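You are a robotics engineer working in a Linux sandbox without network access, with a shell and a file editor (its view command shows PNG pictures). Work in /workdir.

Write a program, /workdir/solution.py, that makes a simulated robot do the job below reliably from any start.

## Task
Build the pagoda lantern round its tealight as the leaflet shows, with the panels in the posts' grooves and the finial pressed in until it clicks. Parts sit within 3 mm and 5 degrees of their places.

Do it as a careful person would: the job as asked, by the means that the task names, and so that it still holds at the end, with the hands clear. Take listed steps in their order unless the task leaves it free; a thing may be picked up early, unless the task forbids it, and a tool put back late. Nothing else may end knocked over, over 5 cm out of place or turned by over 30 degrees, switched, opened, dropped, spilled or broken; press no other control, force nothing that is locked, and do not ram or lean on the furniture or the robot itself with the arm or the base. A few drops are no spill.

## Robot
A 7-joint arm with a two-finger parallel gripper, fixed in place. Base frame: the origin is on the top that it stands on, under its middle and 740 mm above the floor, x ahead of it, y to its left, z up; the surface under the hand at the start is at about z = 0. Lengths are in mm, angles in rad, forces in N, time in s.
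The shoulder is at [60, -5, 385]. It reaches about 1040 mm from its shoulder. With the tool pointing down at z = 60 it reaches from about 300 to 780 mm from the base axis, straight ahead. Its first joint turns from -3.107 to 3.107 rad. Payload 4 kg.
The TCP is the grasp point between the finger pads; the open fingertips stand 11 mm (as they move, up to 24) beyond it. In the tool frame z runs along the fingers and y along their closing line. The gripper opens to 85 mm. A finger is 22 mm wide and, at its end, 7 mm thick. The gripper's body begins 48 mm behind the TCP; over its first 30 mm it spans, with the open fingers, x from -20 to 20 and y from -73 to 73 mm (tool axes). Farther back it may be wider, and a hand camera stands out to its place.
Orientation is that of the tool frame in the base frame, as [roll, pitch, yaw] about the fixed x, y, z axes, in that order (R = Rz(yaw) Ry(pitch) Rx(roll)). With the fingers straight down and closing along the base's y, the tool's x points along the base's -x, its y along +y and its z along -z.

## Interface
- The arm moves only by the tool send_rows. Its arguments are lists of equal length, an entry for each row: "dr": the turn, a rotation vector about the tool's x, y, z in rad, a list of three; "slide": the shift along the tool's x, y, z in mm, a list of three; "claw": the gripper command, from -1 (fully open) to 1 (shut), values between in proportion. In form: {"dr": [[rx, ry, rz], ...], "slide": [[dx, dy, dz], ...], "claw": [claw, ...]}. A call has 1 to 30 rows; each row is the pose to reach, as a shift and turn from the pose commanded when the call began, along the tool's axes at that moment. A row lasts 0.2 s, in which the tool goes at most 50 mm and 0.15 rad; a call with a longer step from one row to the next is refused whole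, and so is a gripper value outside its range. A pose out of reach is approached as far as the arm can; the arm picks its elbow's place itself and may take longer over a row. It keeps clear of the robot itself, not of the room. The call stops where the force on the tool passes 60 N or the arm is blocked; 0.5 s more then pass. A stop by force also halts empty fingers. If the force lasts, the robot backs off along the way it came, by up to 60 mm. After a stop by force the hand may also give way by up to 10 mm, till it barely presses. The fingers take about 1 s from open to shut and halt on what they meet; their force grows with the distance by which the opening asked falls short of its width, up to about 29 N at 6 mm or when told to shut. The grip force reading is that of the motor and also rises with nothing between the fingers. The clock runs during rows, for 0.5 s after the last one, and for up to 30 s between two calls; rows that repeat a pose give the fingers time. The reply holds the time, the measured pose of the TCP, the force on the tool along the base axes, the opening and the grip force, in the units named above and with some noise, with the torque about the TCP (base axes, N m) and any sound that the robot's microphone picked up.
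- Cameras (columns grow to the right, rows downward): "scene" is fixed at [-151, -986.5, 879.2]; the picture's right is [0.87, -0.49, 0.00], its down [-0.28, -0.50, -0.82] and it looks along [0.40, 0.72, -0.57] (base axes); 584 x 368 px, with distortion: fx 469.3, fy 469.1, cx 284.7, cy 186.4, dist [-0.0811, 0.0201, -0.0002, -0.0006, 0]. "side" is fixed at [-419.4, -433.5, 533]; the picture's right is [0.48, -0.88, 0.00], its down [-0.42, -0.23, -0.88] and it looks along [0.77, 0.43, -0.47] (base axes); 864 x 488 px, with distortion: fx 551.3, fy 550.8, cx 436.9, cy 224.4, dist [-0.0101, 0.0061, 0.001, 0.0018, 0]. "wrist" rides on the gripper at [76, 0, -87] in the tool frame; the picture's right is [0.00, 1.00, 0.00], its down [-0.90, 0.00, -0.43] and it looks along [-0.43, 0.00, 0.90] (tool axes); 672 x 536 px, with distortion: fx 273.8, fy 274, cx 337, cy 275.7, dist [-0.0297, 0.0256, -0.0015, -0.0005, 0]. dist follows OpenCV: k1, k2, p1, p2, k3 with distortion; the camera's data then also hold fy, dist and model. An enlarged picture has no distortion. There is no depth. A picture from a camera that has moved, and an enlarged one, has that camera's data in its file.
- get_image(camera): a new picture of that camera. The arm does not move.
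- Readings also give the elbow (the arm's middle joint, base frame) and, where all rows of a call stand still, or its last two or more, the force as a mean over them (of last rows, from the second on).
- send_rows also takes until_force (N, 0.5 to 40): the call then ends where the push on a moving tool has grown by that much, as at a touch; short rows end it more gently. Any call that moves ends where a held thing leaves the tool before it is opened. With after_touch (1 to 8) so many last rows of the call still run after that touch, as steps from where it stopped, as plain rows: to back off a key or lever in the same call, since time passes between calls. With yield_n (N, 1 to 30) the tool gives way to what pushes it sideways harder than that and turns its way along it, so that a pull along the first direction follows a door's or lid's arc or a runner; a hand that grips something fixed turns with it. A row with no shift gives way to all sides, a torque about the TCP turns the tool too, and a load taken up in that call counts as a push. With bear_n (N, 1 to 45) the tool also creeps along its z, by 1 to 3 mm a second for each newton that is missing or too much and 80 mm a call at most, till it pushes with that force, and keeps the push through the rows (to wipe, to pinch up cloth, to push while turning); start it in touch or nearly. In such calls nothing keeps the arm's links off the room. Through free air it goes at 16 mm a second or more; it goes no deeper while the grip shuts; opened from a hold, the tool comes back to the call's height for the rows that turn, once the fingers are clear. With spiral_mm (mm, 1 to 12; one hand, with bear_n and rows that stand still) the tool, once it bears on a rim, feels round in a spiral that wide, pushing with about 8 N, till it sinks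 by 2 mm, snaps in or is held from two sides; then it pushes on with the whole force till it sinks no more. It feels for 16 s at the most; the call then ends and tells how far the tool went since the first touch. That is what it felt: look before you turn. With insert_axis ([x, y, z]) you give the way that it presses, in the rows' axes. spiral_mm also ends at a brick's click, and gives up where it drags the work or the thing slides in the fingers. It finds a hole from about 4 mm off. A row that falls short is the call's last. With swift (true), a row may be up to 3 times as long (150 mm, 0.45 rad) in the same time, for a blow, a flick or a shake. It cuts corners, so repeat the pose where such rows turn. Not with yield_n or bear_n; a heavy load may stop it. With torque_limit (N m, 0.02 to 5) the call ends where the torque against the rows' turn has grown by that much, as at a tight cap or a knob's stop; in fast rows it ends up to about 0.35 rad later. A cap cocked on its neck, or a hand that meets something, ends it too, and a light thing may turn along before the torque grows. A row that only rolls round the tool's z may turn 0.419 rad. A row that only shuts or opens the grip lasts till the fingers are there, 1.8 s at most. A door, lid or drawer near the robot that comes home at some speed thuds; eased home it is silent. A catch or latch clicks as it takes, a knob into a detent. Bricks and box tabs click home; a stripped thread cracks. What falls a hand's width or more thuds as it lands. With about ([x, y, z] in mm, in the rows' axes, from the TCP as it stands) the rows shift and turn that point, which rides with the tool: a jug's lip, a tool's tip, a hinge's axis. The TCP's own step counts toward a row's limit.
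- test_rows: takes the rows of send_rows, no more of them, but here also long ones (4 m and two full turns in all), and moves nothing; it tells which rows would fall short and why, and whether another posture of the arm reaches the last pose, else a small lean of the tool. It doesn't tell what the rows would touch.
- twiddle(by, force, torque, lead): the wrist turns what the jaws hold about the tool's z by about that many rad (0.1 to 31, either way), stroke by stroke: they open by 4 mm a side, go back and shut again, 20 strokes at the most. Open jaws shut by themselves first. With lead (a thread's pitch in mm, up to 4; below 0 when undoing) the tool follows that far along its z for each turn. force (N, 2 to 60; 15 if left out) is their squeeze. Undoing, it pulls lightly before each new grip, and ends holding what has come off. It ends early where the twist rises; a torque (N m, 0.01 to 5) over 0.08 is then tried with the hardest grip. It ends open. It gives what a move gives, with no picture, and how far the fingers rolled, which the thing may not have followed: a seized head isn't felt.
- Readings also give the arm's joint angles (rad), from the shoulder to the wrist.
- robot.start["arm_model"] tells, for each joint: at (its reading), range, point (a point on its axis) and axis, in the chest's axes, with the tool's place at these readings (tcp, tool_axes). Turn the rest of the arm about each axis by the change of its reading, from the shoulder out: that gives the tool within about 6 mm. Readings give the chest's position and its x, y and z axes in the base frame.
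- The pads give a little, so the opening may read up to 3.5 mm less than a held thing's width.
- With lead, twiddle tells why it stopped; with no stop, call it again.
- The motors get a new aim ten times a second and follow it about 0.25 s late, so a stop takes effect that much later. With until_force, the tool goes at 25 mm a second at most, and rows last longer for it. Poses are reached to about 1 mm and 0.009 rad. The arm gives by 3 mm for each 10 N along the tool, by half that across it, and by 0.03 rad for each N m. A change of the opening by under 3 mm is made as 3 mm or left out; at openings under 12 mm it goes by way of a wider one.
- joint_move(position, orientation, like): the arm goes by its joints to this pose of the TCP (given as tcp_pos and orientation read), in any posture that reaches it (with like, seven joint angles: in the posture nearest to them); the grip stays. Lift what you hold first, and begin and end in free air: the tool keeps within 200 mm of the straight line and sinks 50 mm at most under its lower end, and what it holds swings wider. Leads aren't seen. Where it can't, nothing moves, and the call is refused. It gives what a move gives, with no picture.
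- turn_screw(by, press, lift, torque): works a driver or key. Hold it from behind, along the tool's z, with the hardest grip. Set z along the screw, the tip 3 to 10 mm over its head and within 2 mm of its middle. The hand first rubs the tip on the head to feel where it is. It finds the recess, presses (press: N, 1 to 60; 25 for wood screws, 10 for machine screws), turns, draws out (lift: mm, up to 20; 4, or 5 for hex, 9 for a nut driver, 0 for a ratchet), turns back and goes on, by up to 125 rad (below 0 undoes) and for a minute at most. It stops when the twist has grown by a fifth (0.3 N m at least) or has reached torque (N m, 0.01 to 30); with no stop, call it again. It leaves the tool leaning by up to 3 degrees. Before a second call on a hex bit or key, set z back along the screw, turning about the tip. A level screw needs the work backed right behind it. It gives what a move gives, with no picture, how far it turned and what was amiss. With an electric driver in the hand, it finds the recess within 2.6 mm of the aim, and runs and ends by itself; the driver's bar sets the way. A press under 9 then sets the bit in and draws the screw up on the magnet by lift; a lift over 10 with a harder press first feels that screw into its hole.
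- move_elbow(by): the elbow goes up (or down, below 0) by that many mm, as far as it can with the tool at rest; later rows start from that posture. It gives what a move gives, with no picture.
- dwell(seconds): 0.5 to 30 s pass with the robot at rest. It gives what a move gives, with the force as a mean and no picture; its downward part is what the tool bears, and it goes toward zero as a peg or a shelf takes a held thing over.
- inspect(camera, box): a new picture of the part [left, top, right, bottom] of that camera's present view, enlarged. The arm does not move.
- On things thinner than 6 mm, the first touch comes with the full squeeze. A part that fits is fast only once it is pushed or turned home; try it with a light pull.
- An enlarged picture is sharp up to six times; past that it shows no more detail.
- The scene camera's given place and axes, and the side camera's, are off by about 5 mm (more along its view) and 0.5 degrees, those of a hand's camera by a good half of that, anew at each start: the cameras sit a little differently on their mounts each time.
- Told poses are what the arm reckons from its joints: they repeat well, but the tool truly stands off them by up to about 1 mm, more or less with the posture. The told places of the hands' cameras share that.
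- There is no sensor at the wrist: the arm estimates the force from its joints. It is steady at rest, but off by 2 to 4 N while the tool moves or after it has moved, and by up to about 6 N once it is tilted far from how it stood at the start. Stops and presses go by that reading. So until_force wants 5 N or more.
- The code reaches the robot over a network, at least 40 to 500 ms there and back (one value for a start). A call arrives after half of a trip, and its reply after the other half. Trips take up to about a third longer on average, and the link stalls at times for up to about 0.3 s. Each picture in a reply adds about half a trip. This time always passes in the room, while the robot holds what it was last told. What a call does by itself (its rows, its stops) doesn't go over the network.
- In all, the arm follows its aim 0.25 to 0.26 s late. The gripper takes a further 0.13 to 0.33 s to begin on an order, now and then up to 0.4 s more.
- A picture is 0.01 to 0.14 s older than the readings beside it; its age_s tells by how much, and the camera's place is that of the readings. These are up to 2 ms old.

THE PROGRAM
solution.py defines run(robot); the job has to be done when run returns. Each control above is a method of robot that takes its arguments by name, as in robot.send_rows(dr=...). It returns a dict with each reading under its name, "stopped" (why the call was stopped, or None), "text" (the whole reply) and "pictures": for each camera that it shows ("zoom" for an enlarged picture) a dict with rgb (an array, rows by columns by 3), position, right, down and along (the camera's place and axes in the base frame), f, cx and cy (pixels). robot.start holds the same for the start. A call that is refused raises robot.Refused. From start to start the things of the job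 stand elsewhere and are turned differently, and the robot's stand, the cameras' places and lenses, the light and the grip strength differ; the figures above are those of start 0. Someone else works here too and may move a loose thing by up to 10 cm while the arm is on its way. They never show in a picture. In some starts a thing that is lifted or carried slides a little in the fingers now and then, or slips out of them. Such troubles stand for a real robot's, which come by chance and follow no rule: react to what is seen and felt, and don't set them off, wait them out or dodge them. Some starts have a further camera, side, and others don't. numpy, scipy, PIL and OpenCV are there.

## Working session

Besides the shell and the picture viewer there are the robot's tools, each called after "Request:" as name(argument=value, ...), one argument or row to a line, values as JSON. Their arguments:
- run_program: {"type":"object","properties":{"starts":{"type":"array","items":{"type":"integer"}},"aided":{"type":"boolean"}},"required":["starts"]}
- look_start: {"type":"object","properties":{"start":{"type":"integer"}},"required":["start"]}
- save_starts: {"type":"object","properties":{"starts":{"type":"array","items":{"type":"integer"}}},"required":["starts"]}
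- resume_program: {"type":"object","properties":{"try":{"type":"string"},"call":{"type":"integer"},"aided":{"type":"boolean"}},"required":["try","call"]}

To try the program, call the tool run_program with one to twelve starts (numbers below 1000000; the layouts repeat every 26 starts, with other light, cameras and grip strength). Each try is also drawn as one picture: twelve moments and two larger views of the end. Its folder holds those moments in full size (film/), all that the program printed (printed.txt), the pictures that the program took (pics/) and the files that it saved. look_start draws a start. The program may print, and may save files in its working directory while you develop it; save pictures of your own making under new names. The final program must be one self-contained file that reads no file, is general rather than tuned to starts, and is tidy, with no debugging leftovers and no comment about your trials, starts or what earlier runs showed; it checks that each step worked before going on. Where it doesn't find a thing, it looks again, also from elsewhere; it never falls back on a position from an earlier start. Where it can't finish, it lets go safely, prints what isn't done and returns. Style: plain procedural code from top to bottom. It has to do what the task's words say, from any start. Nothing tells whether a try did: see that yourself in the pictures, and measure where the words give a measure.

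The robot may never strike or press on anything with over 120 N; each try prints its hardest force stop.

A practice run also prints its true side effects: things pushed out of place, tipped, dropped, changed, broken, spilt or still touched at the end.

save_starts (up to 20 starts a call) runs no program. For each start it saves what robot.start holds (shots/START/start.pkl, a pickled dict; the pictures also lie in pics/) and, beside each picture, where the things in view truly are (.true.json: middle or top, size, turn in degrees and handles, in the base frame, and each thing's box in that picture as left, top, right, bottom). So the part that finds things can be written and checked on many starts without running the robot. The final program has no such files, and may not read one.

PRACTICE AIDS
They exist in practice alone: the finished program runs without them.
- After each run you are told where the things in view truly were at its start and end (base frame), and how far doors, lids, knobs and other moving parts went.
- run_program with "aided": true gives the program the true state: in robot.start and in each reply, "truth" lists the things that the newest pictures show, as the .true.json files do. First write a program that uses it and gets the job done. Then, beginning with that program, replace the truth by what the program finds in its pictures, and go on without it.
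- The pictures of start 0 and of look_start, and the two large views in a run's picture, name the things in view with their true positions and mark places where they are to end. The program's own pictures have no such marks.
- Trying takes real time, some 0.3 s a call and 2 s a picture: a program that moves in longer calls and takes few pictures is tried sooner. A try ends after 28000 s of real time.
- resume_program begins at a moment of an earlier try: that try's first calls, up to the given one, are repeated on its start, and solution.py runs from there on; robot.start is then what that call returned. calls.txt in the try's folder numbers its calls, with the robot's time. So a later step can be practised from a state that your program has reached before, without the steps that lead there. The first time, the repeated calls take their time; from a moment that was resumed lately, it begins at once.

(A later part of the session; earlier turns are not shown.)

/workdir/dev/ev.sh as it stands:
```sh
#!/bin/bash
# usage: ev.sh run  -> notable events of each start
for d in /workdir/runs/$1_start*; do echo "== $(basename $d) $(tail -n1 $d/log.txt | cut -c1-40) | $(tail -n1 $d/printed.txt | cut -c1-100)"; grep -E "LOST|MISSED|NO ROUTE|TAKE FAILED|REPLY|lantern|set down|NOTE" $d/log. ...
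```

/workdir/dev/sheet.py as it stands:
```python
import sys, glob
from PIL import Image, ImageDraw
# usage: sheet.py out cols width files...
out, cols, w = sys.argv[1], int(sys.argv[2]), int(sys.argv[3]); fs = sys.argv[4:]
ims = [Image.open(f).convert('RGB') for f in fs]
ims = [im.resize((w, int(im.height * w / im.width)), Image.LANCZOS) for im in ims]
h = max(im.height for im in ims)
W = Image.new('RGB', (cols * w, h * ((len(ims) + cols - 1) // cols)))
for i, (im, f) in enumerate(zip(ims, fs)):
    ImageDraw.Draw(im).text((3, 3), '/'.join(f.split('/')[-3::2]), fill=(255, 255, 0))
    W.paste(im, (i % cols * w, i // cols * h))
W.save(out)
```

```bash
cd /workdir && cat dev/src/89_log.py; cat dev/droptest.py; cat dev/build.sh
```

```text
def desc(T):
    return np.r_[T[:3, 3], Rotation.from_matrix(T[:3, :3]).as_euler('xyz', degrees=True)].round(2)


def log(*a):
    import time
    np.set_printoptions(suppress=True, linewidth=200, precision=2)
    print('[%d %.0f %.0f]' % (getattr(S.get('robot'), 'calls', 0), S.get('reply', {}).get('clock', 0), time.process_time()),
          *[round(float(v), 2) if isinstance(v, (float, np.floating)) else v for v in a], file=open('log.txt', 'a'), flush=True)


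KNOWN = ('stopped', 'text', 'clock', 'tcp_pos', 'orientation', 'wrist_force', 'ft_torque', 'finger_gap', 'grasp_force', 'joint angles', 'elbow',
         "joints allow a turn about the tool's z of", 'chest position', 'chest axes', 'truth', 'pictures', 'taken', 'mean force', 'stops so far',
         'hardest press of base, trunk or arm so far')


def true_of(thing):
    key = thing['name'].split()[-1] if 'roof' not in thing['name'] else thing['name']
    found = [t for t in S.get('truth', []) if key in t['name']]
    if not found:
        return None
    t = min(found, key=lambda t: norm(np.array(t['centre']) - middle(thing)))
    return t['centre'], t['yaw'], t['tilt'], t['foot_top_z']


class Counted:
    def __init__(self, robot, calls=0):
        self.robot, self.calls, self.start, self.Refused = robot, calls, robot.start, robot.Refused

    def __getattr__(self, name):
        def call(**k):
            r = getattr(self.robot, name)(**k)
            self.calls += 1
            if 'joint angles' in r:
                print(self.calls, name, np.round(r['tcp_pos']), np.round(r['joint angles'], 2), r['finger_gap'], r['grasp_force'], file=open('joints.txt', 'a'))
            if r.get('truth'):
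                S['truth'] = r['truth']
            extra = {key: v for key, v in r.items() if key not in KNOWN and not key.startswith('stopped in') and 'times; it' not in key}
            if (r.get('stopped') and 'as much as was asked' not in r['stopped']) or (extra and name != 'move_elbow'):
                log('REPLY', name, r.get('stopped'), extra)
            return r
        return call


def checkpoint(tag):
    import pickle
    slim = lambda p: {k: (v.astype(np.uint8) if k == 'rgb' else v) for k, v in p.items() if k in ('rgb', 'f', 'centre', 'told', 'hand', 'gap', 'wood')}
    state = {k: v for k, v in S.items() if k not in ('robot', 'distance', 'wide', 'fixed', 'lens', 'filled', 'reply', 'pinch')}
    state.update(filled=np.packbits(S['filled']), lens=slim(S['lens']), calls=S['robot'].calls, reply={k: v for k, v in S['reply'].items() if k != 'pictures'})
    import gzip
    pickle.dump(state, gzip.open('state_%s_%d.pkl.gz' % (tag, S['robot'].calls), 'wb', 1))


def restore(path):
    import pickle, gzip
    S.clear()
    S.update(pickle.load(gzip.open(path, 'rb')))
    S['filled'] = np.unpackbits(S['filled'])[:np.prod(MAP_CELLS)].reshape(MAP_CELLS).astype(bool)
    S['lens']['rgb'] = S['lens']['rgb'].astype(np.float32)
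    S['wide'], S['fixed'] = [], []
    S.setdefault('clicked', False)
    carve([])


plain_fit = fit


def fit(pics, name, T, prior, spread, others=(), coarse=True):
    import pickle, sys
    found = plain_fit(pics, name, T, prior, spread, others, coarse)
    if 'robot' in S:
        frames = [sys._getframe(k).f_code.co_name for k in (1, 2, 3, 4)]
        record = dict(pic={k: pics[0][k] for k in ('f', 'centre', 'told', 'hand', 'gap')}, args=(name, T, prior, spread, others, coarse), found=found[:2],
                      frames=frames, mount=S['mount'], wood=S['wood'], calls=S['robot'].calls, true=true_of(dict(name=name, pose=found[0])))
        pickle.dump(record, open('fits.pkl', 'ab'))
    return found


def report():
    import resource
    log('END rss', resource.getrusage(resource.RUSAGE_SELF).ru_maxrss // 1000)


def keep_scene(name, pics, point):
    if 'robot' in S:
        S['scene'] = (name, [slimmed(p) for p in pics], point, S.get('truth'))
        checkpoint('scene')
        del S['scene']


plain_lift, DROPPED = lift, []
DROP = [('panel', 3)]
ONLY = lambda: norm(built('plinth')[0]['pose'][:2, 3] - (183, 224)) < 15


def lift():
    plain_lift()
    name = S['held']['name']
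    key = (name, len(built(name)))
    if key not in DROPPED and key in DROP and holding() and ONLY():
        DROPPED.append(key)
        rng = np.random.default_rng(len(DROPPED) + int(abs(S['hand'][0, 3])))
        for _ in range(20):
            T = shifted(S['aim'], (*rng.uniform(-14, 14, 2), rng.uniform(30, 120))) @ twist(np.r_[0, 0, 0, rng.uniform(-0.12, 0.12, 3)])
            if len(clear_ones([T], 5)):
                go(raised(S['aim'], 25)); go(T)
                S['claw'] = -1.0
                follow([S['aim']] * 5)
                log('NOTE dropped', key)
                break


plain_put, MOVED = put, []


def put(base, local, depth, view):
    key = (S['held']['name'], len(built(S['held']['name'])))
    shifts = {('large roof', 0): (20, 25, 0, 8), ('small roof', 0): (-25, 20, 0, 0)}
    if key in shifts and key not in MOVED and ONLY():
        MOVED.append(key)
        plinth = built('plinth')[0]
        move_lantern(plinth, plinth['pose'] @ pose(*shifts[key]))
        log('NOTE belief moved', key)
    return plain_put(base, local, depth, view)
#!/bin/bash
# usage: build.sh [extra files]  -> solution.py
cd /workdir; cat dev/src/[0-9]*.py "$@" > solution.py; python3 -m py_compile solution.py && wc -l solution.py
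```

```bash
cd /workdir && sed -n 28,75p runs/035_start37/joints.txt | cut -c1-130; grep -c . runs/035_start37/printed.txt; head -20 runs/035_start37/printed.txt | cut -c1-300
```

```text
41 send_rows [ 46. 299. 204.] [ 1.38  0.26 -0.18  2.48 -0.19  0.19  0.44] 85.2 0.1
42 joint_move [ 46. 298. 204.] [ 1.23  0.27 -0.35  2.47  0.08  0.19  0.16] 85.2 0.1
43 send_rows [ 44. 300. 201.] [ 1.32  0.27 -0.28  2.47  0.09  0.18  0.09] 85.2 0.1
44 send_rows [ 45. 299. 196.] [ 1.26  0.3  -0.33  2.47  0.12  0.18  0.17] 85.2 0.1
45 send_rows [ 47. 295. 148.] [ 0.95  0.57 -0.58  2.41  0.5   0.18  0.74] 85.2 0.1
47 send_rows [ 70. 310. 195.] [ 0.51  0.92 -1.15  2.02  0.53  0.94  1.63] 85.2 0.1
48 move_elbow [ 70. 310. 195.] [ 1.08  0.56 -0.19  2.04 -0.29  0.87  2.51] 85.2 0.1
50 send_rows [ 66. 311. 192.] [ 1.14  0.55 -0.16  2.05 -0.28  0.84  2.4 ] 85.2 0.1
51 send_rows [ 53. 314. 180.] [ 1.34  0.54 -0.07  2.08 -0.26  0.76  2.06] 85.2 0.1
52 joint_move [ 53. 315. 180.] [ 1.21  0.55 -0.24  2.07 -0.13  0.74  1.94] 85.2 0.1
53 send_rows [ 48. 316. 176.] [ 1.29  0.55 -0.2   2.08 -0.12  0.72  1.81] 85.2 0.2
54 joint_move [ 48. 316. 176.] [ 1.24  0.56 -0.26  2.08 -0.08  0.72  1.76] 85.2 0.2
55 send_rows [ 44. 317. 172.] [ 1.31  0.55 -0.22  2.08 -0.06  0.7   1.64] 85.2 0.0
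56 joint_move [ 44. 316. 172.] [ 1.2   0.57 -0.37  2.08  0.06  0.7   1.52] 85.2 0.0
57 send_rows [ 35. 319. 164.] [ 1.36  0.57 -0.27  2.09  0.08  0.66  1.28] 85.2 0.1
58 joint_move [ 35. 319. 164.] [ 1.21  0.61 -0.49  2.09  0.28  0.68  1.08] 85.2 0.1
59 send_rows [ 26. 320. 157.] [ 1.37  0.59 -0.38  2.1   0.3   0.64  0.84] 85.2 0.0
60 joint_move [ 26. 320. 157.] [ 1.23  0.65 -0.6   2.1   0.5   0.69  0.64] 85.2 0.1
61 send_rows [ 18. 322. 149.] [ 1.39  0.64 -0.48  2.1   0.52  0.67  0.4 ] 85.2 0.1
62 joint_move [ 18. 322. 149.] [ 1.25  0.7  -0.7   2.1   0.7   0.75  0.22] 85.2 0.0
63 send_rows [  8. 322. 142.] [ 1.41  0.69 -0.59  2.1   0.72  0.73 -0.02] 85.2 0.1
64 joint_move [  8. 322. 142.] [ 1.28  0.77 -0.8   2.1   0.88  0.84 -0.18] 85.2 0.1
66 send_rows [ 17. 331. 140.] [ 1.25  0.79 -0.75  2.03  0.77  0.86 -0.29] 85.2 0.0
67 send_rows [ 39. 350. 138.] [ 1.2   0.82 -0.65  1.89  0.55  0.91 -0.53] 85.2 0.0
69 send_rows [ 76. 301. 161.] [ 1.37  0.47 -0.2   2.3   0.24  0.39 -1.69] 85.2 0.1
70 joint_move [ 76. 301. 161.] [ 1.22  0.5  -0.39  2.3   0.47  0.42 -1.92] 85.2 0.1
71 send_rows [ 83. 285. 141.] [ 0.96  0.57 -0.46  2.38  0.3   0.23 -1.92] 85.2 0.1
73 send_rows [ 74. 288. 155.] [ 1.16  0.5  -0.36  2.35  0.29  0.34 -2.04] 85.2 0.1
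74 send_rows [ 65. 291. 170.] [ 1.36  0.44 -0.27  2.31  0.32  0.44 -2.18] 85.2 0.0
75 joint_move [ 65. 291. 170.] [ 1.25  0.47 -0.41  2.31  0.46  0.47 -2.32] 85.2 0.1
76 send_rows [ 56. 293. 184.] [ 1.42  0.44 -0.36  2.26  0.48  0.59 -2.46] 85.2 0.0
77 joint_move [ 56. 293. 184.] [ 1.25  0.48 -0.59  2.25  0.64  0.65 -2.63] 85.2 0.1
78 send_rows [ 46. 296. 197.] [ 1.38  0.48 -0.57  2.19  0.64  0.78 -2.72] 85.2 0.1
79 joint_move [ 46. 296. 197.] [ 1.26  0.53 -0.74  2.19  0.73  0.85 -2.83] 85.2 0.1
81 send_rows [398.  57. 307.] [-0.97  0.97 -1.83  2.06  0.93  1.27 -0.02] 85.2 0.1
82 send_rows [398.  58. 308.] [-1.13  1.1  -1.93  2.16  0.99  1.14 -0.  ] 85.2 0.1
83 move_elbow [399.  59. 308.] [-0.99  0.24 -0.91  2.16 -0.35  0.71  1.48] 85.2 0.1
84 move_elbow [399.  59. 308.] [-0.65  0.17 -0.5   2.17 -0.51  0.76  1.64] 85.2 0.1
87 send_rows [399.  28. 305.] [-0.71  0.18 -0.46  2.17 -0.5   0.78  1.68] 85.2 0.0
88 send_rows [  28. -279.  245.] [-1.88  0.37  0.24  2.13 -0.49  1.    2.62] 85.2 0.1
91 send_rows [234. 258. 273.] [ 0.59  0.23 -0.46  2.11  0.14  0.83  0.09] 85.2 0.0
92 send_rows [164. 551. 278.] [ 1.08  0.51 -0.42  1.79  0.46  0.48 -0.38] 85.2 0.2
97 send_rows [ 88. 444. 278.] [ 1.11  0.29 -0.47  2.14  0.45  0.33 -0.42] 85.2 0.1
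103 send_rows [240. 572. 287.] [ 1.    0.57 -0.4   1.64  0.41  0.56 -0.32] 85.2 0.0
106 send_rows [240. 554. 285.] [ 1.01  0.54 -0.37  1.68  0.39  0.57 -0.39] 85.2 0.0
107 send_rows [207. 314. 264.] [ 1.35  0.26  0.01  2.12  0.35  0.74 -1.55] 85.2 0.1
108 joint_move [207. 314. 264.] [ 1.23  0.26 -0.13  2.12  0.4   0.75 -1.6 ] 85.2 0.0
109 send_rows [185. 244. 258.] [ 1.34  0.21 -0.08  2.24  0.4   0.83 -2.01] 85.2 0.0
1
The lantern is built and the finial clicked.
```

```bash
cd /workdir && dev/build.sh
```

```text
2083 solution.py
```

Request:
run_program(
  starts=[49,58,59,60,61,62,65,66],
)

```text
start 49: the program ran to its end; ended at 934 s after 395 calls; force stops 0; side effects: none; picture: runs/036_start49/film.png
truly, at the start (base frame, mm): lantern plinth middle [376.0, -138.0, 12.0], turned -147.0 degrees; battery tealight middle [226.0, -119.0, 17.0], turned -31.0 degrees; grooved post middle [570.0, -351.0, 66.0], turned 135.0 degrees; fretwork panel middle [672.0, -227.0, 57.0], turned 135.0 degrees; grooved post middle [532.0, -313.0, 66.0], turned 135.0 degrees; fretwork panel middle [593.0, -148.0, 57.0], turned 135.0 degrees; grooved post middle [494.0, -274.0, 66.0], turned 135.0 degrees; fretwork panel middle [616.0, -284.0, 57.0], turned 135.0 degrees; grooved post middle [455.0, -236.0, 66.0], turned 135.0 degrees; fretwork panel middle [537.0, -204.0, 57.0], turned 135.0 degrees; large roof middle [306.0, 148.0, 27.0], turned 145.0 degrees; upper storey middle [-4.0, 308.0, 25.0], turned 73.0 degrees; small roof middle [158.0, 376.0, 23.0], turned 105.0 degrees; brass finial middle [142.0, 64.0, 10.0], turned 81.0 degrees; leaflet middle [387.0, -456.0, 133.0], turned 138.0 degrees
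truly, at the end (base frame, mm): lantern plinth middle [377.0, -138.0, 12.0], turned -147.0 degrees; battery tealight middle [377.0, -138.0, 35.0], turned 92.0 degrees; grooved post middle [315.0, -125.0, 66.0], turned 123.0 degrees; fretwork panel middle [352.0, -101.0, 73.0], turned -147.0 degrees; grooved post middle [389.0, -77.0, 66.0], turned 123.0 degrees; fretwork panel middle [339.0, -162.0, 73.0], turned 123.0 degrees; grooved post middle [364.0, -199.0, 66.0], turned 124.0 degrees; fretwork panel middle [401.0, -175.0, 73.0], turned -147.0 degrees; grooved post middle [437.0, -150.0, 66.0], turned 123.0 degrees; fretwork panel middle [413.0, -114.0, 73.0], turned 123.0 degrees; large roof middle [377.0, -138.0, 144.0], turned -56.0 degrees; upper storey middle [377.0, -138.0, 187.0], turned -57.0 degrees; small roof middle [377.0, -138.0, 228.0], turned -57.0 degrees; brass finial middle [377.0, -138.0, 264.0], turned -118.0 degrees
The lantern is built and the finial clicked.

start 58: the program ran to its end; ended at 828 s after 373 calls; force stops 0; side effects: none; picture: runs/036_start58/film.png
truly, at the start (base frame, mm): lantern plinth middle [348.0, 103.0, 12.0], turned 5.0 degrees; battery tealight middle [394.0, -322.0, 17.0], turned -29.0 degrees; grooved post middle [704.0, 216.0, 66.0], turned -135.0 degrees; fretwork panel middle [581.0, 319.0, 57.0], turned -135.0 degrees; grooved post middle [666.0, 178.0, 66.0], turned -135.0 degrees; fretwork panel middle [501.0, 240.0, 57.0], turned -135.0 degrees; grooved post middle [628.0, 140.0, 66.0], turned -135.0 degrees; fretwork panel middle [637.0, 262.0, 57.0], turned -135.0 degrees; grooved post middle [590.0, 102.0, 66.0], turned -135.0 degrees; fretwork panel middle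 [558.0, 183.0, 57.0], turned -135.0 degrees; large roof middle [125.0, -218.0, 27.0], turned -127.0 degrees; upper storey middle [251.0, -50.0, 25.0], turned -121.0 degrees; small roof middle [29.0, -402.0, 23.0], turned 55.0 degrees; brass finial middle [243.0, -337.0, 10.0], turned 7.0 degrees
truly, at the end (base frame, mm): lantern plinth middle [348.0, 103.0, 12.0], turned 5.0 degrees; battery tealight middle [348.0, 103.0, 35.0], turned 44.0 degrees; grooved post middle [300.0, 143.0, 66.0], turned -175.0 degrees; fretwork panel middle [393.0, 108.0, 73.0], turned -85.0 degrees; grooved post middle [396.0, 64.0, 66.0], turned -175.0 degrees; fretwork panel middle [344.0, 148.0, 73.0], turned -174.0 degrees; grooved post middle [388.0, 152.0, 66.0], turned -85.0 degrees; fretwork panel middle [304.0, 100.0, 73.0], turned -85.0 degrees; grooved post middle [308.0, 56.0, 66.0], turned -84.0 degrees; fretwork panel middle [352.0, 60.0, 73.0], turned -174.0 degrees; large roof middle [348.0, 103.0, 144.0], turned -85.0 degrees; upper storey middle [348.0, 103.0, 187.0], turned -85.0 degrees; small roof middle [348.0, 103.0, 228.0], turned -85.0 degrees; brass finial middle [348.0, 103.0, 264.0], turned 152.0 degrees
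The lantern is built and the finial clicked.

start 59: the program ran to its end; ended at 913 s after 361 calls; force stops 0; side effects: none; picture: runs/036_start59/film.png
truly, at the start (base frame, mm): lantern plinth middle [320.0, 136.0, 12.0], turned -164.0 degrees; battery tealight middle [537.0, -82.0, 17.0], turned 12.0 degrees; grooved post middle [345.0, 451.0, 66.0], turned -90.0 degrees; fretwork panel middle [185.0, 436.0, 57.0], turned -90.0 degrees; grooved post middle [345.0, 397.0, 66.0], turned -90.0 degrees; fretwork panel middle [185.0, 324.0, 57.0], turned -90.0 degrees; grooved post middle [345.0, 343.0, 66.0], turned -90.0 degrees; fretwork panel middle [265.0, 436.0, 57.0], turned -90.0 degrees; grooved post middle [345.0, 289.0, 66.0], turned -90.0 degrees; fretwork panel middle [265.0, 324.0, 57.0], turned -90.0 degrees; large roof middle [138.0, -227.0, 27.0], turned -53.0 degrees; upper storey middle [329.0, -170.0, 25.0], turned 64.0 degrees; small roof middle [414.0, -445.0, 23.0], turned -105.0 degrees; brass finial middle [432.0, -93.0, 10.0], turned 16.0 degrees
truly, at the end (base frame, mm): lantern plinth middle [320.0, 136.0, 12.0], turned -164.0 degrees; battery tealight middle [320.0, 136.0, 35.0], turned -84.0 degrees; grooved post middle [290.0, 81.0, 66.0], turned -164.0 degrees; fretwork panel middle [333.0, 93.0, 73.0], turned -164.0 degrees; grooved post middle [375.0, 106.0, 66.0], turned 108.0 degrees; fretwork panel middle [278.0, 123.0, 73.0], turned -73.0 degrees; grooved post middle [266.0, 166.0, 66.0], turned -164.0 degrees; fretwork panel middle [362.0, 148.0, 73.0], turned -74.0 degrees; grooved post middle [350.0, 191.0, 66.0], turned -74.0 degrees; fretwork panel middle [308.0, 179.0, 73.0],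 turned -164.0 degrees; large roof middle [321.0, 135.0, 144.0], turned 107.0 degrees; upper storey middle [321.0, 136.0, 187.0], turned -164.0 degrees; small roof middle [227.0, 76.0, 29.0], turned -165.0 degrees; brass finial middle [432.0, -93.0, 10.0], turned 16.0 degrees; leaflet middle [551.0, 366.0, 133.0], turned -92.0 degrees
Not done: not in place: small roof, finial

start 60: the program ran to its end; ended at 813 s after 358 calls; force stops 0; side effects: none; picture: runs/036_start60/film.png
truly, at the start (base frame, mm): lantern plinth middle [448.0, 142.0, 12.0], turned 130.0 degrees; battery tealight middle [300.0, -233.0, 17.0], turned -52.0 degrees; grooved post middle [704.0, 287.0, 66.0], turned -135.0 degrees; fretwork panel middle [581.0, 390.0, 57.0], turned -135.0 degrees; grooved post middle [666.0, 249.0, 66.0], turned -135.0 degrees; fretwork panel middle [501.0, 310.0, 57.0], turned -135.0 degrees; grooved post middle [628.0, 211.0, 66.0], turned -135.0 degrees; fretwork panel middle [637.0, 333.0, 57.0], turned -135.0 degrees; grooved post middle [590.0, 173.0, 66.0], turned -135.0 degrees; fretwork panel middle [558.0, 254.0, 57.0], turned -135.0 degrees; large roof middle [337.0, -58.0, 27.0], turned -49.0 degrees; upper storey middle [184.0, -133.0, 25.0], turned 60.0 degrees; small roof middle [49.0, -315.0, 23.0], turned -110.0 degrees; brass finial middle [250.0, 50.0, 10.0], turned -123.0 degrees
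truly, at the end (base frame, mm): lantern plinth middle [448.0, 142.0, 12.0], turned 130.0 degrees; battery tealight middle [448.0, 142.0, 35.0], turned -11.0 degrees; grooved post middle [443.0, 79.0, 66.0], turned 131.0 degrees; fretwork panel middle [477.0, 108.0, 73.0], turned -140.0 degrees; grooved post middle [510.0, 137.0, 66.0], turned 131.0 degrees; fretwork panel middle [482.0, 170.0, 73.0], turned 131.0 degrees; grooved post middle [386.0, 146.0, 66.0], turned 130.0 degrees; fretwork panel middle [420.0, 175.0, 73.0], turned -139.0 degrees; grooved post middle [453.0, 204.0, 66.0], turned 131.0 degrees; fretwork panel middle [414.0, 113.0, 73.0], turned 130.0 degrees; large roof middle [448.0, 142.0, 144.0], turned 130.0 degrees; upper storey middle [448.0, 142.0, 187.0], turned 131.0 degrees; small roof middle [449.0, 142.0, 228.0], turned -50.0 degrees; brass finial middle [449.0, 142.0, 264.0], turned -56.0 degrees
The lantern is built and the finial clicked.

start 61: the program ran to its end; ended at 988 s after 371 calls; force stops 0; side effects: none; picture: runs/036_start61/film.png
truly, at the start (base frame, mm): lantern plinth middle [358.0, 143.0, 12.0], turned -80.0 degrees; battery tealight middle [301.0, -401.0, 17.0], turned 24.0 degrees; grooved post middle [704.0, 216.0, 66.0], turned -135.0 degrees; fretwork panel middle [581.0, 319.0, 57.0], turned -135.0 degrees; grooved post middle [666.0, 178.0, 66.0], turned -135.0 degrees; fretwork panel middle [501.0, 240.0, 57.0], turned -135.0 degrees; grooved post middle [628.0, 140.0, 66.0], turned -135.0 degrees; fretwork panel middle [637.0, 262.0, 57.0], turned -135.0 degrees; grooved post middle [590.0, 102.0, 66.0], turned -135.0 degrees; fretwork panel middle [558.0, 183.0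, 57.0], turned -135.0 degrees; large roof middle [471.0, -169.0, 27.0], turned 150.0 degrees; upper storey middle [251.0, -120.0, 25.0], turned -51.0 degrees; small roof middle [20.0, -250.0, 23.0], turned -113.0 degrees; brass finial middle [350.0, -238.0, 10.0], turned -20.0 degrees
truly, at the end (base frame, mm): lantern plinth middle [358.0, 143.0, 12.0], turned -80.0 degrees; battery tealight middle [357.0, 143.0, 35.0], turned 101.0 degrees; grooved post middle [307.0, 179.0, 66.0], turned 100.0 degrees; fretwork panel middle [351.0, 187.0, 73.0], turned -170.0 degrees; grooved post middle [322.0, 92.0, 66.0], turned 100.0 degrees; fretwork panel middle [365.0, 99.0, 73.0], turned -170.0 degrees; fretwork panel middle [402.0, 151.0, 73.0], turned -80.0 degrees; grooved post middle [409.0, 107.0, 66.0], turned 99.0 degrees; fretwork panel middle [314.0, 136.0, 73.0], turned -81.0 degrees; large roof middle [358.0, 143.0, 144.0], turned -171.0 degrees; upper storey middle [357.0, 143.0, 187.0], turned 9.0 degrees; small roof middle [357.0, 143.0, 228.0], turned 9.0 degrees; brass finial middle [357.0, 143.0, 264.0], turned 84.0 degrees
The lantern is built and the finial clicked.

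start 62: the program ran to its end; ended at 832 s after 356 calls; force stops 0; side effects: none; picture: runs/036_start62/film.png
truly, at the start (base frame, mm): lantern plinth middle [460.0, 69.0, 12.0], turned 47.0 degrees; battery tealight middle [271.0, -426.0, 17.0], turned 100.0 degrees; grooved post middle [704.0, 216.0, 66.0], turned -135.0 degrees; fretwork panel middle [581.0, 319.0, 57.0], turned -135.0 degrees; grooved post middle [666.0, 178.0, 66.0], turned -135.0 degrees; fretwork panel middle [501.0, 240.0, 57.0], turned -135.0 degrees; grooved post middle [628.0, 140.0, 66.0], turned -135.0 degrees; fretwork panel middle [637.0, 262.0, 57.0], turned -135.0 degrees; grooved post middle [590.0, 102.0, 66.0], turned -135.0 degrees; fretwork panel middle [558.0, 183.0, 57.0], turned -135.0 degrees; large roof middle [144.0, -202.0, 27.0], turned -133.0 degrees; upper storey middle [280.0, -326.0, 25.0], turned 50.0 degrees; small roof middle [32.0, -320.0, 23.0], turned -145.0 degrees; brass finial middle [210.0, -21.0, 10.0], turned 73.0 degrees
truly, at the end (base frame, mm): lantern plinth middle [460.0, 69.0, 12.0], turned 47.0 degrees; battery tealight middle [460.0, 69.0, 35.0], turned 170.0 degrees; grooved post middle [523.0, 71.0, 66.0], turned -133.0 degrees; fretwork panel middle [491.0, 101.0, 73.0], turned 137.0 degrees; grooved post middle [458.0, 131.0, 66.0], turned -133.0 degrees; fretwork panel middle [493.0, 39.0, 73.0], turned -133.0 degrees; grooved post middle [463.0, 7.0, 66.0], turned 137.0 degrees; fretwork panel middle [428.0, 99.0, 73.0], turned -133.0 degrees; grooved post middle [398.0, 67.0, 66.0], turned -133.0 degrees; fretwork panel middle [431.0, 37.0, 73.0], turned 137.0 degrees; large roof middle [460.0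, 68.0, 144.0], turned -43.0 degrees; upper storey middle [459.0, 68.0, 187.0], turned 137.0 degrees; small roof middle [459.0, 68.0, 228.0], turned -42.0 degrees; brass finial middle [459.0, 68.0, 264.0], turned -102.0 degrees
The lantern is built and the finial clicked.

start 65: the program ran to its end; ended at 957 s after 388 calls; force stops 0; side effects: none; picture: runs/036_start65/film.png
truly, at the start (base frame, mm): lantern plinth middle [466.0, 44.0, 12.0], turned 54.0 degrees; battery tealight middle [507.0, -180.0, 17.0], turned -105.0 degrees; grooved post middle [704.0, 216.0, 66.0], turned -135.0 degrees; fretwork panel middle [581.0, 319.0, 57.0], turned -135.0 degrees; grooved post middle [666.0, 178.0, 66.0], turned -135.0 degrees; fretwork panel middle [501.0, 240.0, 57.0], turned -135.0 degrees; grooved post middle [628.0, 140.0, 66.0], turned -135.0 degrees; fretwork panel middle [637.0, 262.0, 57.0], turned -135.0 degrees; grooved post middle [590.0, 102.0, 66.0], turned -135.0 degrees; fretwork panel middle [558.0, 183.0, 57.0], turned -135.0 degrees; large roof middle [280.0, -105.0, 27.0], turned 132.0 degrees; upper storey middle [82.0, -401.0, 25.0], turned -32.0 degrees; small roof middle [-4.0, -288.0, 23.0], turned -173.0 degrees; brass finial middle [319.0, -271.0, 10.0], turned -152.0 degrees
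truly, at the end (base frame, mm): lantern plinth middle [466.0, 44.0, 12.0], turned 54.0 degrees; battery tealight middle [466.0, 44.0, 35.0], turned -74.0 degrees; grooved post middle [456.0, 106.0, 66.0], turned 144.0 degrees; fretwork panel middle [503.0, 19.0, 73.0], turned -126.0 degrees; grooved post middle [476.0, -17.0, 66.0], turned 54.0 degrees; fretwork panel middle [493.0, 80.0, 73.0], turned 144.0 degrees; grooved post middle [528.0, 54.0, 66.0], turned 144.0 degrees; fretwork panel middle [441.0, 8.0, 73.0], turned 144.0 degrees; grooved post middle [405.0, 34.0, 66.0], turned 54.0 degrees; fretwork panel middle [431.0, 71.0, 73.0], turned -126.0 degrees; large roof middle [467.0, 44.0, 144.0], turned 144.0 degrees; upper storey middle [468.0, 44.0, 187.0], turned -36.0 degrees; small roof middle [467.0, 44.0, 228.0], turned 144.0 degrees; brass finial middle [467.0, 44.0, 264.0], turned -141.0 degrees
The lantern is built and the finial clicked.

start 66: the program ran to its end; ended at 1124 s after 499 calls; force stops 0; side effects: none; picture: runs/036_start66/film.png
truly, at the start (base frame, mm): lantern plinth middle [159.0, 333.0, 12.0], turned -4.0 degrees; battery tealight middle [225.0, -45.0, 17.0], turned -158.0 degrees; grooved post middle [345.0, 651.0, 66.0], turned -90.0 degrees; fretwork panel middle [185.0, 636.0, 57.0], turned -90.0 degrees; grooved post middle [345.0, 597.0, 66.0], turned -90.0 degrees; fretwork panel middle [185.0, 524.0, 57.0], turned -90.0 degrees; grooved post middle [345.0, 543.0, 66.0], turned -90.0 degrees; fretwork panel middle [265.0, 636.0, 57.0], turned -90.0 degrees; grooved post middle [345.0, 489.0, 66.0], turned -90.0 degrees; fretwork panel middle [265.0, 524.0, 57.0], turned -90.0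 degrees; large roof middle [513.0, 175.0, 27.0], turned 168.0 degrees; upper storey middle [558.0, 33.0, 25.0], turned 79.0 degrees; small roof middle [195.0, -232.0, 23.0], turned -75.0 degrees; brass finial middle [327.0, -271.0, 10.0], turned -125.0 degrees; leaflet middle [528.0, 623.0, 133.0], turned -89.0 degrees
truly, at the end (base frame, mm): lantern plinth middle [159.0, 333.0, 12.0], turned -4.0 degrees; battery tealight middle [159.0, 333.0, 35.0], turned 18.0 degrees; grooved post middle [112.0, 292.0, 66.0], turned 176.0 degrees; fretwork panel middle [163.0, 377.0, 73.0], turned 176.0 degrees; grooved post middle [206.0, 374.0, 66.0], turned -94.0 degrees; fretwork panel middle [115.0, 336.0, 73.0], turned -94.0 degrees; grooved post middle [200.0, 286.0, 66.0], turned -94.0 degrees; fretwork panel middle [156.0, 289.0, 73.0], turned 176.0 degrees; grooved post middle [118.0, 380.0, 66.0], turned -94.0 degrees; fretwork panel middle [203.0, 329.0, 73.0], turned -94.0 degrees; large roof middle [159.0, 334.0, 144.0], turned -94.0 degrees; upper storey middle [159.0, 334.0, 187.0], turned 176.0 degrees; small roof middle [160.0, 334.0, 228.0], turned -4.0 degrees; brass finial middle [160.0, 334.0, 264.0], turned -17.0 degrees
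The lantern is built and the finial clicked.
```

```bash
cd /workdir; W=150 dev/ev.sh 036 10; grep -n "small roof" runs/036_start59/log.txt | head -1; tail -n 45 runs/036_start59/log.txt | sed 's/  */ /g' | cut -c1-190
```

```text
== 036_start49 [395 934 62] END rss 429 | The lantern is built and the finial clicked.
[267 625 49] REPLY send_rows stopped in row 6: the held thing left the tool; the commanded pose is now the measured one {'heard': 'thud'}
[267 628 49] LOST large roof [ 312.7 143.5 212.3 -179.96 -0.09 139.23] true None
[331 773 56] MISSED upper storey 10.22 feeling
== 036_start58 [373 828 66] END rss 434 | The lantern is built and the finial clicked.
[324 714 59] set down 1.01
== 036_start59 [361 913 71] END rss 464 | Not done: not in place: small roof, finial
[317 797 53] MISSED small roof 7.25 feeling
[321 801 54] REPLY send_rows stopped in row 1: the held thing left the tool; the commanded pose is now the measured one {}
[323 811 54] LOST small roof [321. 137.7 268.7 177.18 4.85 15.93] true None
== 036_start60 [358 813 58] END rss 419 | The lantern is built and the finial clicked.
== 036_start61 [371 987 60] END rss 413 | The lantern is built and the finial clicked.
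== 036_start62 [356 832 61] END rss 415 | The lantern is built and the finial clicked.
[242 556 47] MISSED panel 102.19 feeling
== 036_start65 [388 957 63] END rss 414 | The lantern is built and the finial clicked.
[150 362 35] MISSED post 15.23 
[262 646 49] MISSED panel 99.46 feeling
[321 795 56] MISSED upper storey 9.78 feeling
== 036_start66 [499 1124 84] END rss 438 | The lantern is built and the finial clicked.
[238 508 42] MISSED panel 99.12 feeling
[280 605 48] MISSED panel 92.92 feeling
[286 618 49] MISSED panel 101.02 
[292 630 50] MISSED panel 100.8 
[298 642 51] MISSED panel 100.98 
[402 883 64] set down 0.68
[416 920 65] REPLY send_rows stopped in row 18: the held thing left the tool; the commanded pose is now the measured one {'heard': 'thud'}
[416 924 65] LOST finial [309. 243.5 319.6 179.99 0.36 105.55] true None
[454 1006 79] NO ROUTE to place [ 60. 440. 43. 3. 34. -4.]
[457 1020 79] set down 0.94
19:[68 155 11] examine small roof [ 415. -445.   75.] -> [ 413.47 -444.14    1.37    0.03   -0.06   74.98] 1.0
[276 685 49] post top [ 44.08 -44.5 123.53] 0.0
[276 685 49] post top [-43.59 -44.88 122.84] 0.0
[278 692 49] lined up [0.13 0.23] [ 0.03 -0.1 -0.09]
[279 697 49] lowered [ 0.2 0.14 -0.53] [-0.04 -0.13 -0.11] True [0.3, -0.8, -4.5]
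[282 701 49] placed large roof [ 0.02 -0.25 -0.45 0.07 -0.08 -0.06] 0.98 true None
[282 701 50] plan upper storey cost 10.55 pick [-32. 320. 50. -2. 16. 6.] place [ 28. 295. 242. -16. 3. 78.]
[286 713 50] take upper storey [ 328.11 -169.72 0.65 0.08 -0.04 64.06] moved [-0.11 -0.69 -0.25] 0.77 true None
[290 723 50] gap 42.0 39.3 [-0.28 0.12 -0.61]
[294 734 51] held upper storey [-0.12 0.18 0.18] [-0. 0.03 -0.01] 0.79 [0.79 0.79 0.36 0.36 0.79]
[294 734 51] base large roof [ 320.52 135.7 116.79 -0.15 -0.12 -163.69] [ 0.07 -0.1 -0.04] 0.99
[296 740 51] lined up [0.08 0.06] [ 0.04 -0.16 0.03]
[297 745 51] lowered [-0.41 -0.03 1.14] [ 0.09 -0.16 -0.03] True [0.6, -0.6, 0.3]
[300 750 51] placed upper storey [-0.6 -0.08 1.05 0.07 0.05 0.11] 0.71 true None
[300 750 52] plan small roof cost 8.9 pick [-51. 566. 60. -6. -5. 126.] place [ 27. 297. 291. 2. 8. -11.]
[305 764 52] take small roof [ 414.04 -443.91 0.89 0.09 -0.14 74.95] moved [ 0.37 -0.49 -0.48] 0.88 true None
[309 774 52] gap 23.9 40.9 [0.42 0.45 0.11]
[314 788 53] held small roof [ 0.1 -0.04 -6.64] [-2.79 -2.86 0.05] 0.77 [0.33 0.34 0.51 0.48 0.77]
[314 788 53] base upper storey [ 321.23 135.73 162.92 -0.07 -0.05 -163.55] [0.01 0.13 0.09] 0.72
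[316 794 53] lined up [-0.01 -0.05] [-0.05 -0.26 -0.07]
[317 797 53] lowered [0.27 0.49 7.25] [-0.05 -0.27 -0.14] True [0.3, -2.1, 0.2]
[317 797 53] MISSED small roof 7.25 feeling
[320 801 54] held small roof [-0.06 -0.06 0.27] [-0.23 -0.14 0.07] 0.82 [0.82 0.82]
[320 801 54] base upper storey [ 319.88 135.8 163.36 -0.07 0.05 -163.54] [ 1.27 -0.45 0.43] 0.87
[321 801 54] REPLY send_rows stopped in row 1: the held thing left the tool; the commanded pose is now the measured one {}
[322 806 54] lined up [ 0.1 -0.13] [0.06 0.08 0.01]
[323 811 54] lowered [-0.01 0.4 -2.46] [ 0.14 0.1 -0.09] False [1.1, -1.1, -0.7]
[323 811 54] LOST small roof [321. 137.7 268.7 177.18 4.85 15.93] true None
[324 811 55] placed small roof [ 2.37 1.82 -13.97 -5.2 4.96 0.04] 0.46 true None
[326 817 55] placed small roof [5.34 4.74 3.14 0.26 0.27 0.12] 0.59 true None
[326 817 55] plan small roof cost 9.08 pick [ 28. 302. 268. 2. 8. -12.] place [ 27. 296. 292. 2. 8. -11.]
[330 828 56] take small roof [319.09 140.72 209.56 0.31 0.24 18.6 ] moved [-4.66 0.26 0.03] 0.23 true None
[349 877 59] examine small roof [517.5 187.5 67.5] -> [510.01 199.77 -0.1 0.12 0.03 78.36] 0.38
[349 877 62] fallen small roof [231.45 77.63 6.86 -14.87 -0.06 104.78] 0.88
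[349 877 63] fallen small roof [231.45 77.63 6.86 14.87 0.06 -75.22] 0.88
[349 877 64] fallen small roof [ 231.45 77.63 6.86 -0.07 14.87 -165.24] 0.88
[349 877 65] fallen small roof [231.53 77.7 7.13 -14.95 -0.21 104.75] 0.9
[349 877 66] fallen small roof [228.87 74.68 3.46 -11.21 -0.37 101.01] 0.53
[349 877 66] fallen small roof [229.28 70.35 4.06 -1.82 -7.98 94.07] 0.39
[349 877 67] fallen small roof [235.71 65.4 8.41 -12.23 -21.54 92.79] 0.41
[349 877 68] fallen small roof [230.07 79.34 11.97 -1.93 -21.18 16.63] 0.59
[349 877 68] FOUND small roof [231.53 77.7 7.13 -14.95 -0.21 104.75] 14.95 0.9 [228.67 76.91 26.84] true None
[358 905 70] examine holder [290. 280. 0.] -> [299.64 281.51 0. -0. 0. -0.03] 0.2
[359 905 71] examine holder [335. 260. 0.] -> [344.17 256.1 0.04 0. 0. -0.34] 0.14
[360 905 71] examine holder [260. 267.5 0. ] -> [262.82 272.08 0.01 -0. 0. 0.05] 0.15
[361 913 71] END rss 464
```

View /workdir/runs/036_start59/film.png

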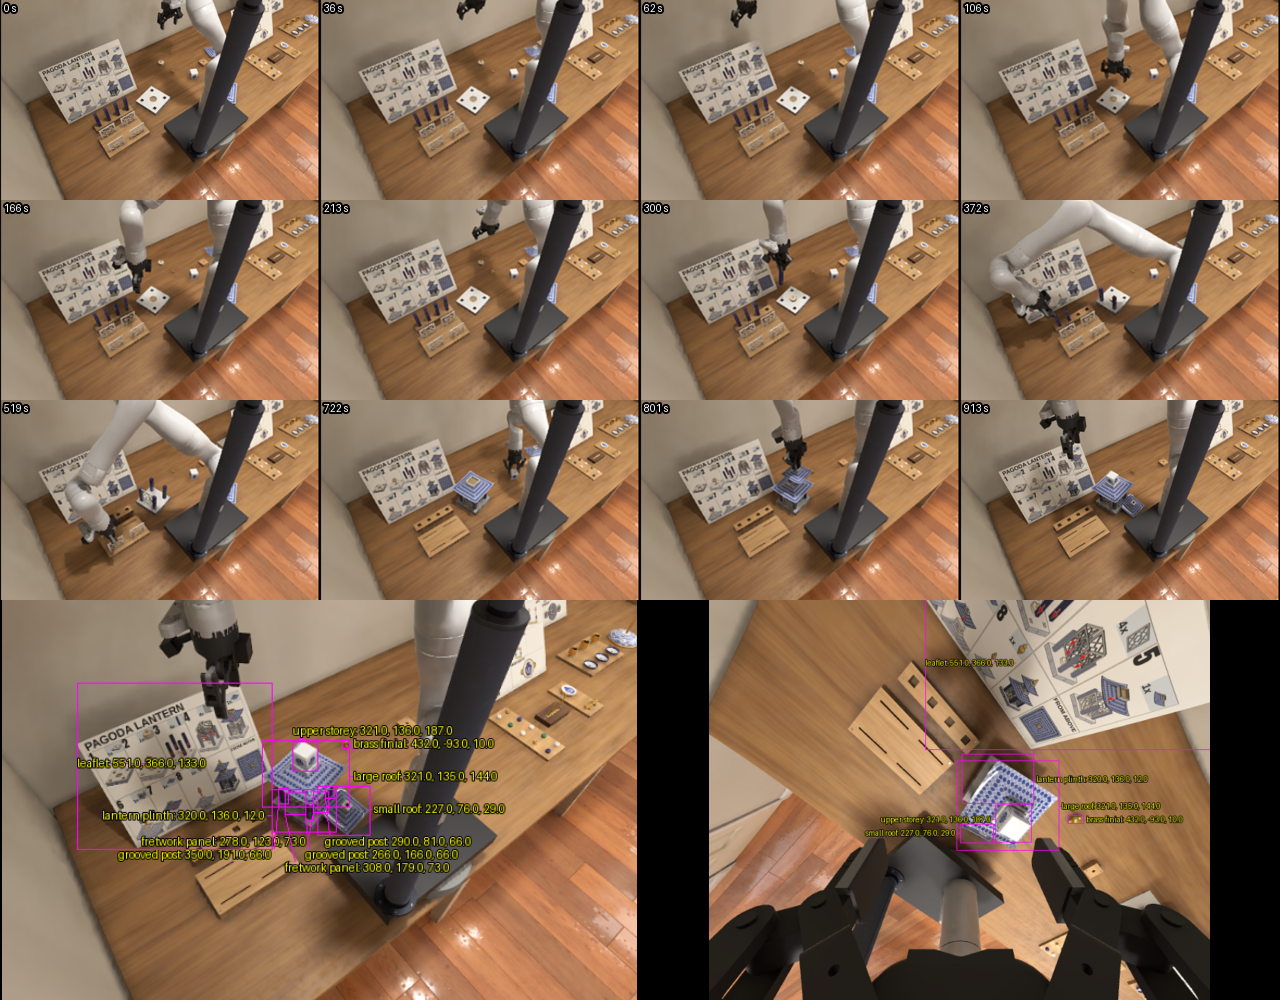

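```bash
cd /workdir && ls runs/036_start59/pics | grep png | tail -22; ls runs/036_start59 | head -40; sed -n '/^31[3-9]/,$p' runs/036_start59/joints.txt | head -24
```

```text
329_zoom.png
333_zoom.png
342_zoom.png
348_zoom.png
354_zoom.png
363_zoom.png
370_zoom.png
374_zoom.png
376_zoom.png
380_zoom.png
384_wrist.png
386_wrist.png
391_wrist.png
396_wrist.png
399_wrist.png
400_zoom.png
404_wrist.png
406_wrist.png
409_wrist.png
410_zoom.png
411_zoom.png
412_zoom.png
calls.txt
film
film.png
fits.pkl
joints.txt
log.txt
pics
printed.txt
solution.py
state_10_262.pkl.gz
state_11_282.pkl.gz
state_12_300.pkl.gz
state_1_94.pkl.gz
state_2_118.pkl.gz
state_3_139.pkl.gz
state_4_156.pkl.gz
state_5_174.pkl.gz
state_6_192.pkl.gz
state_7_211.pkl.gz
state_8_228.pkl.gz
state_9_245.pkl.gz
state_scene_345.pkl.gz
313 send_rows [272. 122. 290.] [ 0.42  0.12 -0.07  2.17 -0.03  1.   -0.18] 23.9 40.7
315 send_rows [324. 133. 291.] [ 0.44  0.19 -0.06  2.06  0.05  0.98 -0.25] 23.9 40.7
316 send_rows [324. 132. 282.] [ 0.44  0.21 -0.06  2.08  0.05  0.95 -0.25] 23.9 41.0
317 send_rows [324. 133. 278.] [ 0.48  0.22 -0.02  2.09  0.04  0.93 -0.24] 23.9 41.2
318 send_rows [325. 132. 288.] [ 0.48  0.2  -0.02  2.07  0.04  0.97 -0.24] 23.9 40.9
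319 send_rows [297. 129. 298.] [ 0.48  0.13 -0.04  2.12  0.03  0.99 -0.26] 23.9 40.4
321 send_rows [300. 130. 298.] [ 0.48  0.13 -0.04  2.11  0.03  1.   -0.26] 0.0 32.8
322 send_rows [321. 137. 284.] [ 0.48  0.21 -0.03  2.08  0.04  0.95 -0.26] 0.0 32.6
323 send_rows [321. 138. 269.] [ 0.48  0.23 -0.03  2.1   0.04  0.9  -0.26] 0.0 32.9
325 send_rows [337. 112. 358.] [-0.18  0.22 -0.24  1.88 -0.32  1.31  2.29] 0.0 32.7
327 send_rows [337. 112. 358.] [-0.18  0.22 -0.24  1.88 -0.32  1.31  2.29] 34.0 0.0
328 send_rows [336. 114. 355.] [-0.16  0.22 -0.24  1.9  -0.31  1.3   2.18] 34.0 0.0
329 send_rows [328. 143. 290.] [ 0.42  0.24 -0.05  2.   -0.02  1.03 -0.16] 34.0 0.2
331 send_rows [328. 143. 290.] [ 0.42  0.24 -0.05  2.   -0.02  1.03 -0.16] 85.3 0.0
332 send_rows [339. 149. 290.] [ 0.44  0.18 -0.05  2.08  0.01  0.88 -0.22] 85.3 0.0
333 send_rows [325. 208. 171.] [ 0.55  0.52 -0.22  2.13  0.3   0.6   0.53] 85.3 0.1
335 send_rows [270. 180. 171.] [ 0.48  0.43 -0.41  2.38  0.64  0.43  1.05] 85.3 0.1
337 send_rows [347.  90. 251.] [-0.05  0.25 -0.42  2.18  0.16  0.73  1.07] 85.3 0.0
338 send_rows [320.  82. 174.] [-0.93  0.75 -0.8   2.41 -0.27  0.32  2.06] 85.3 0.0
339 move_elbow [320.  82. 174.] [-0.59  0.6  -0.3   2.42 -0.93  0.52  2.76] 85.3 0.1
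341 send_rows [349.  84. 252.] [ 0.85  0.25  0.68  2.21 -0.23  0.75 -0.94] 85.3 0.1
342 send_rows [350.  82. 251.] [ 0.94  0.26  0.81  2.22 -0.28  0.76 -1.45] 85.3 0.0
343 move_elbow [350.  82. 252.] [ 0.68  0.23  0.49  2.21 -0.16  0.74 -1.59] 85.3 0.1
344 send_rows [328.  75. 172.] [ 0.4   0.39  0.29  2.39 -0.51  0.4  -1.18] 85.3 0.0
```

```bash
cd /workdir && P=runs/036_start59/pics; python3 dev/sheet.py out/a.png 3 450 $P/370_zoom.png $P/374_zoom.png $P/376_zoom.png $P/380_zoom.png $P/384_wrist.png $P/386_wrist.png $P/391_wrist.png $P/396_wrist.png $P/399_wrist.png
```

```text
(no output)
```

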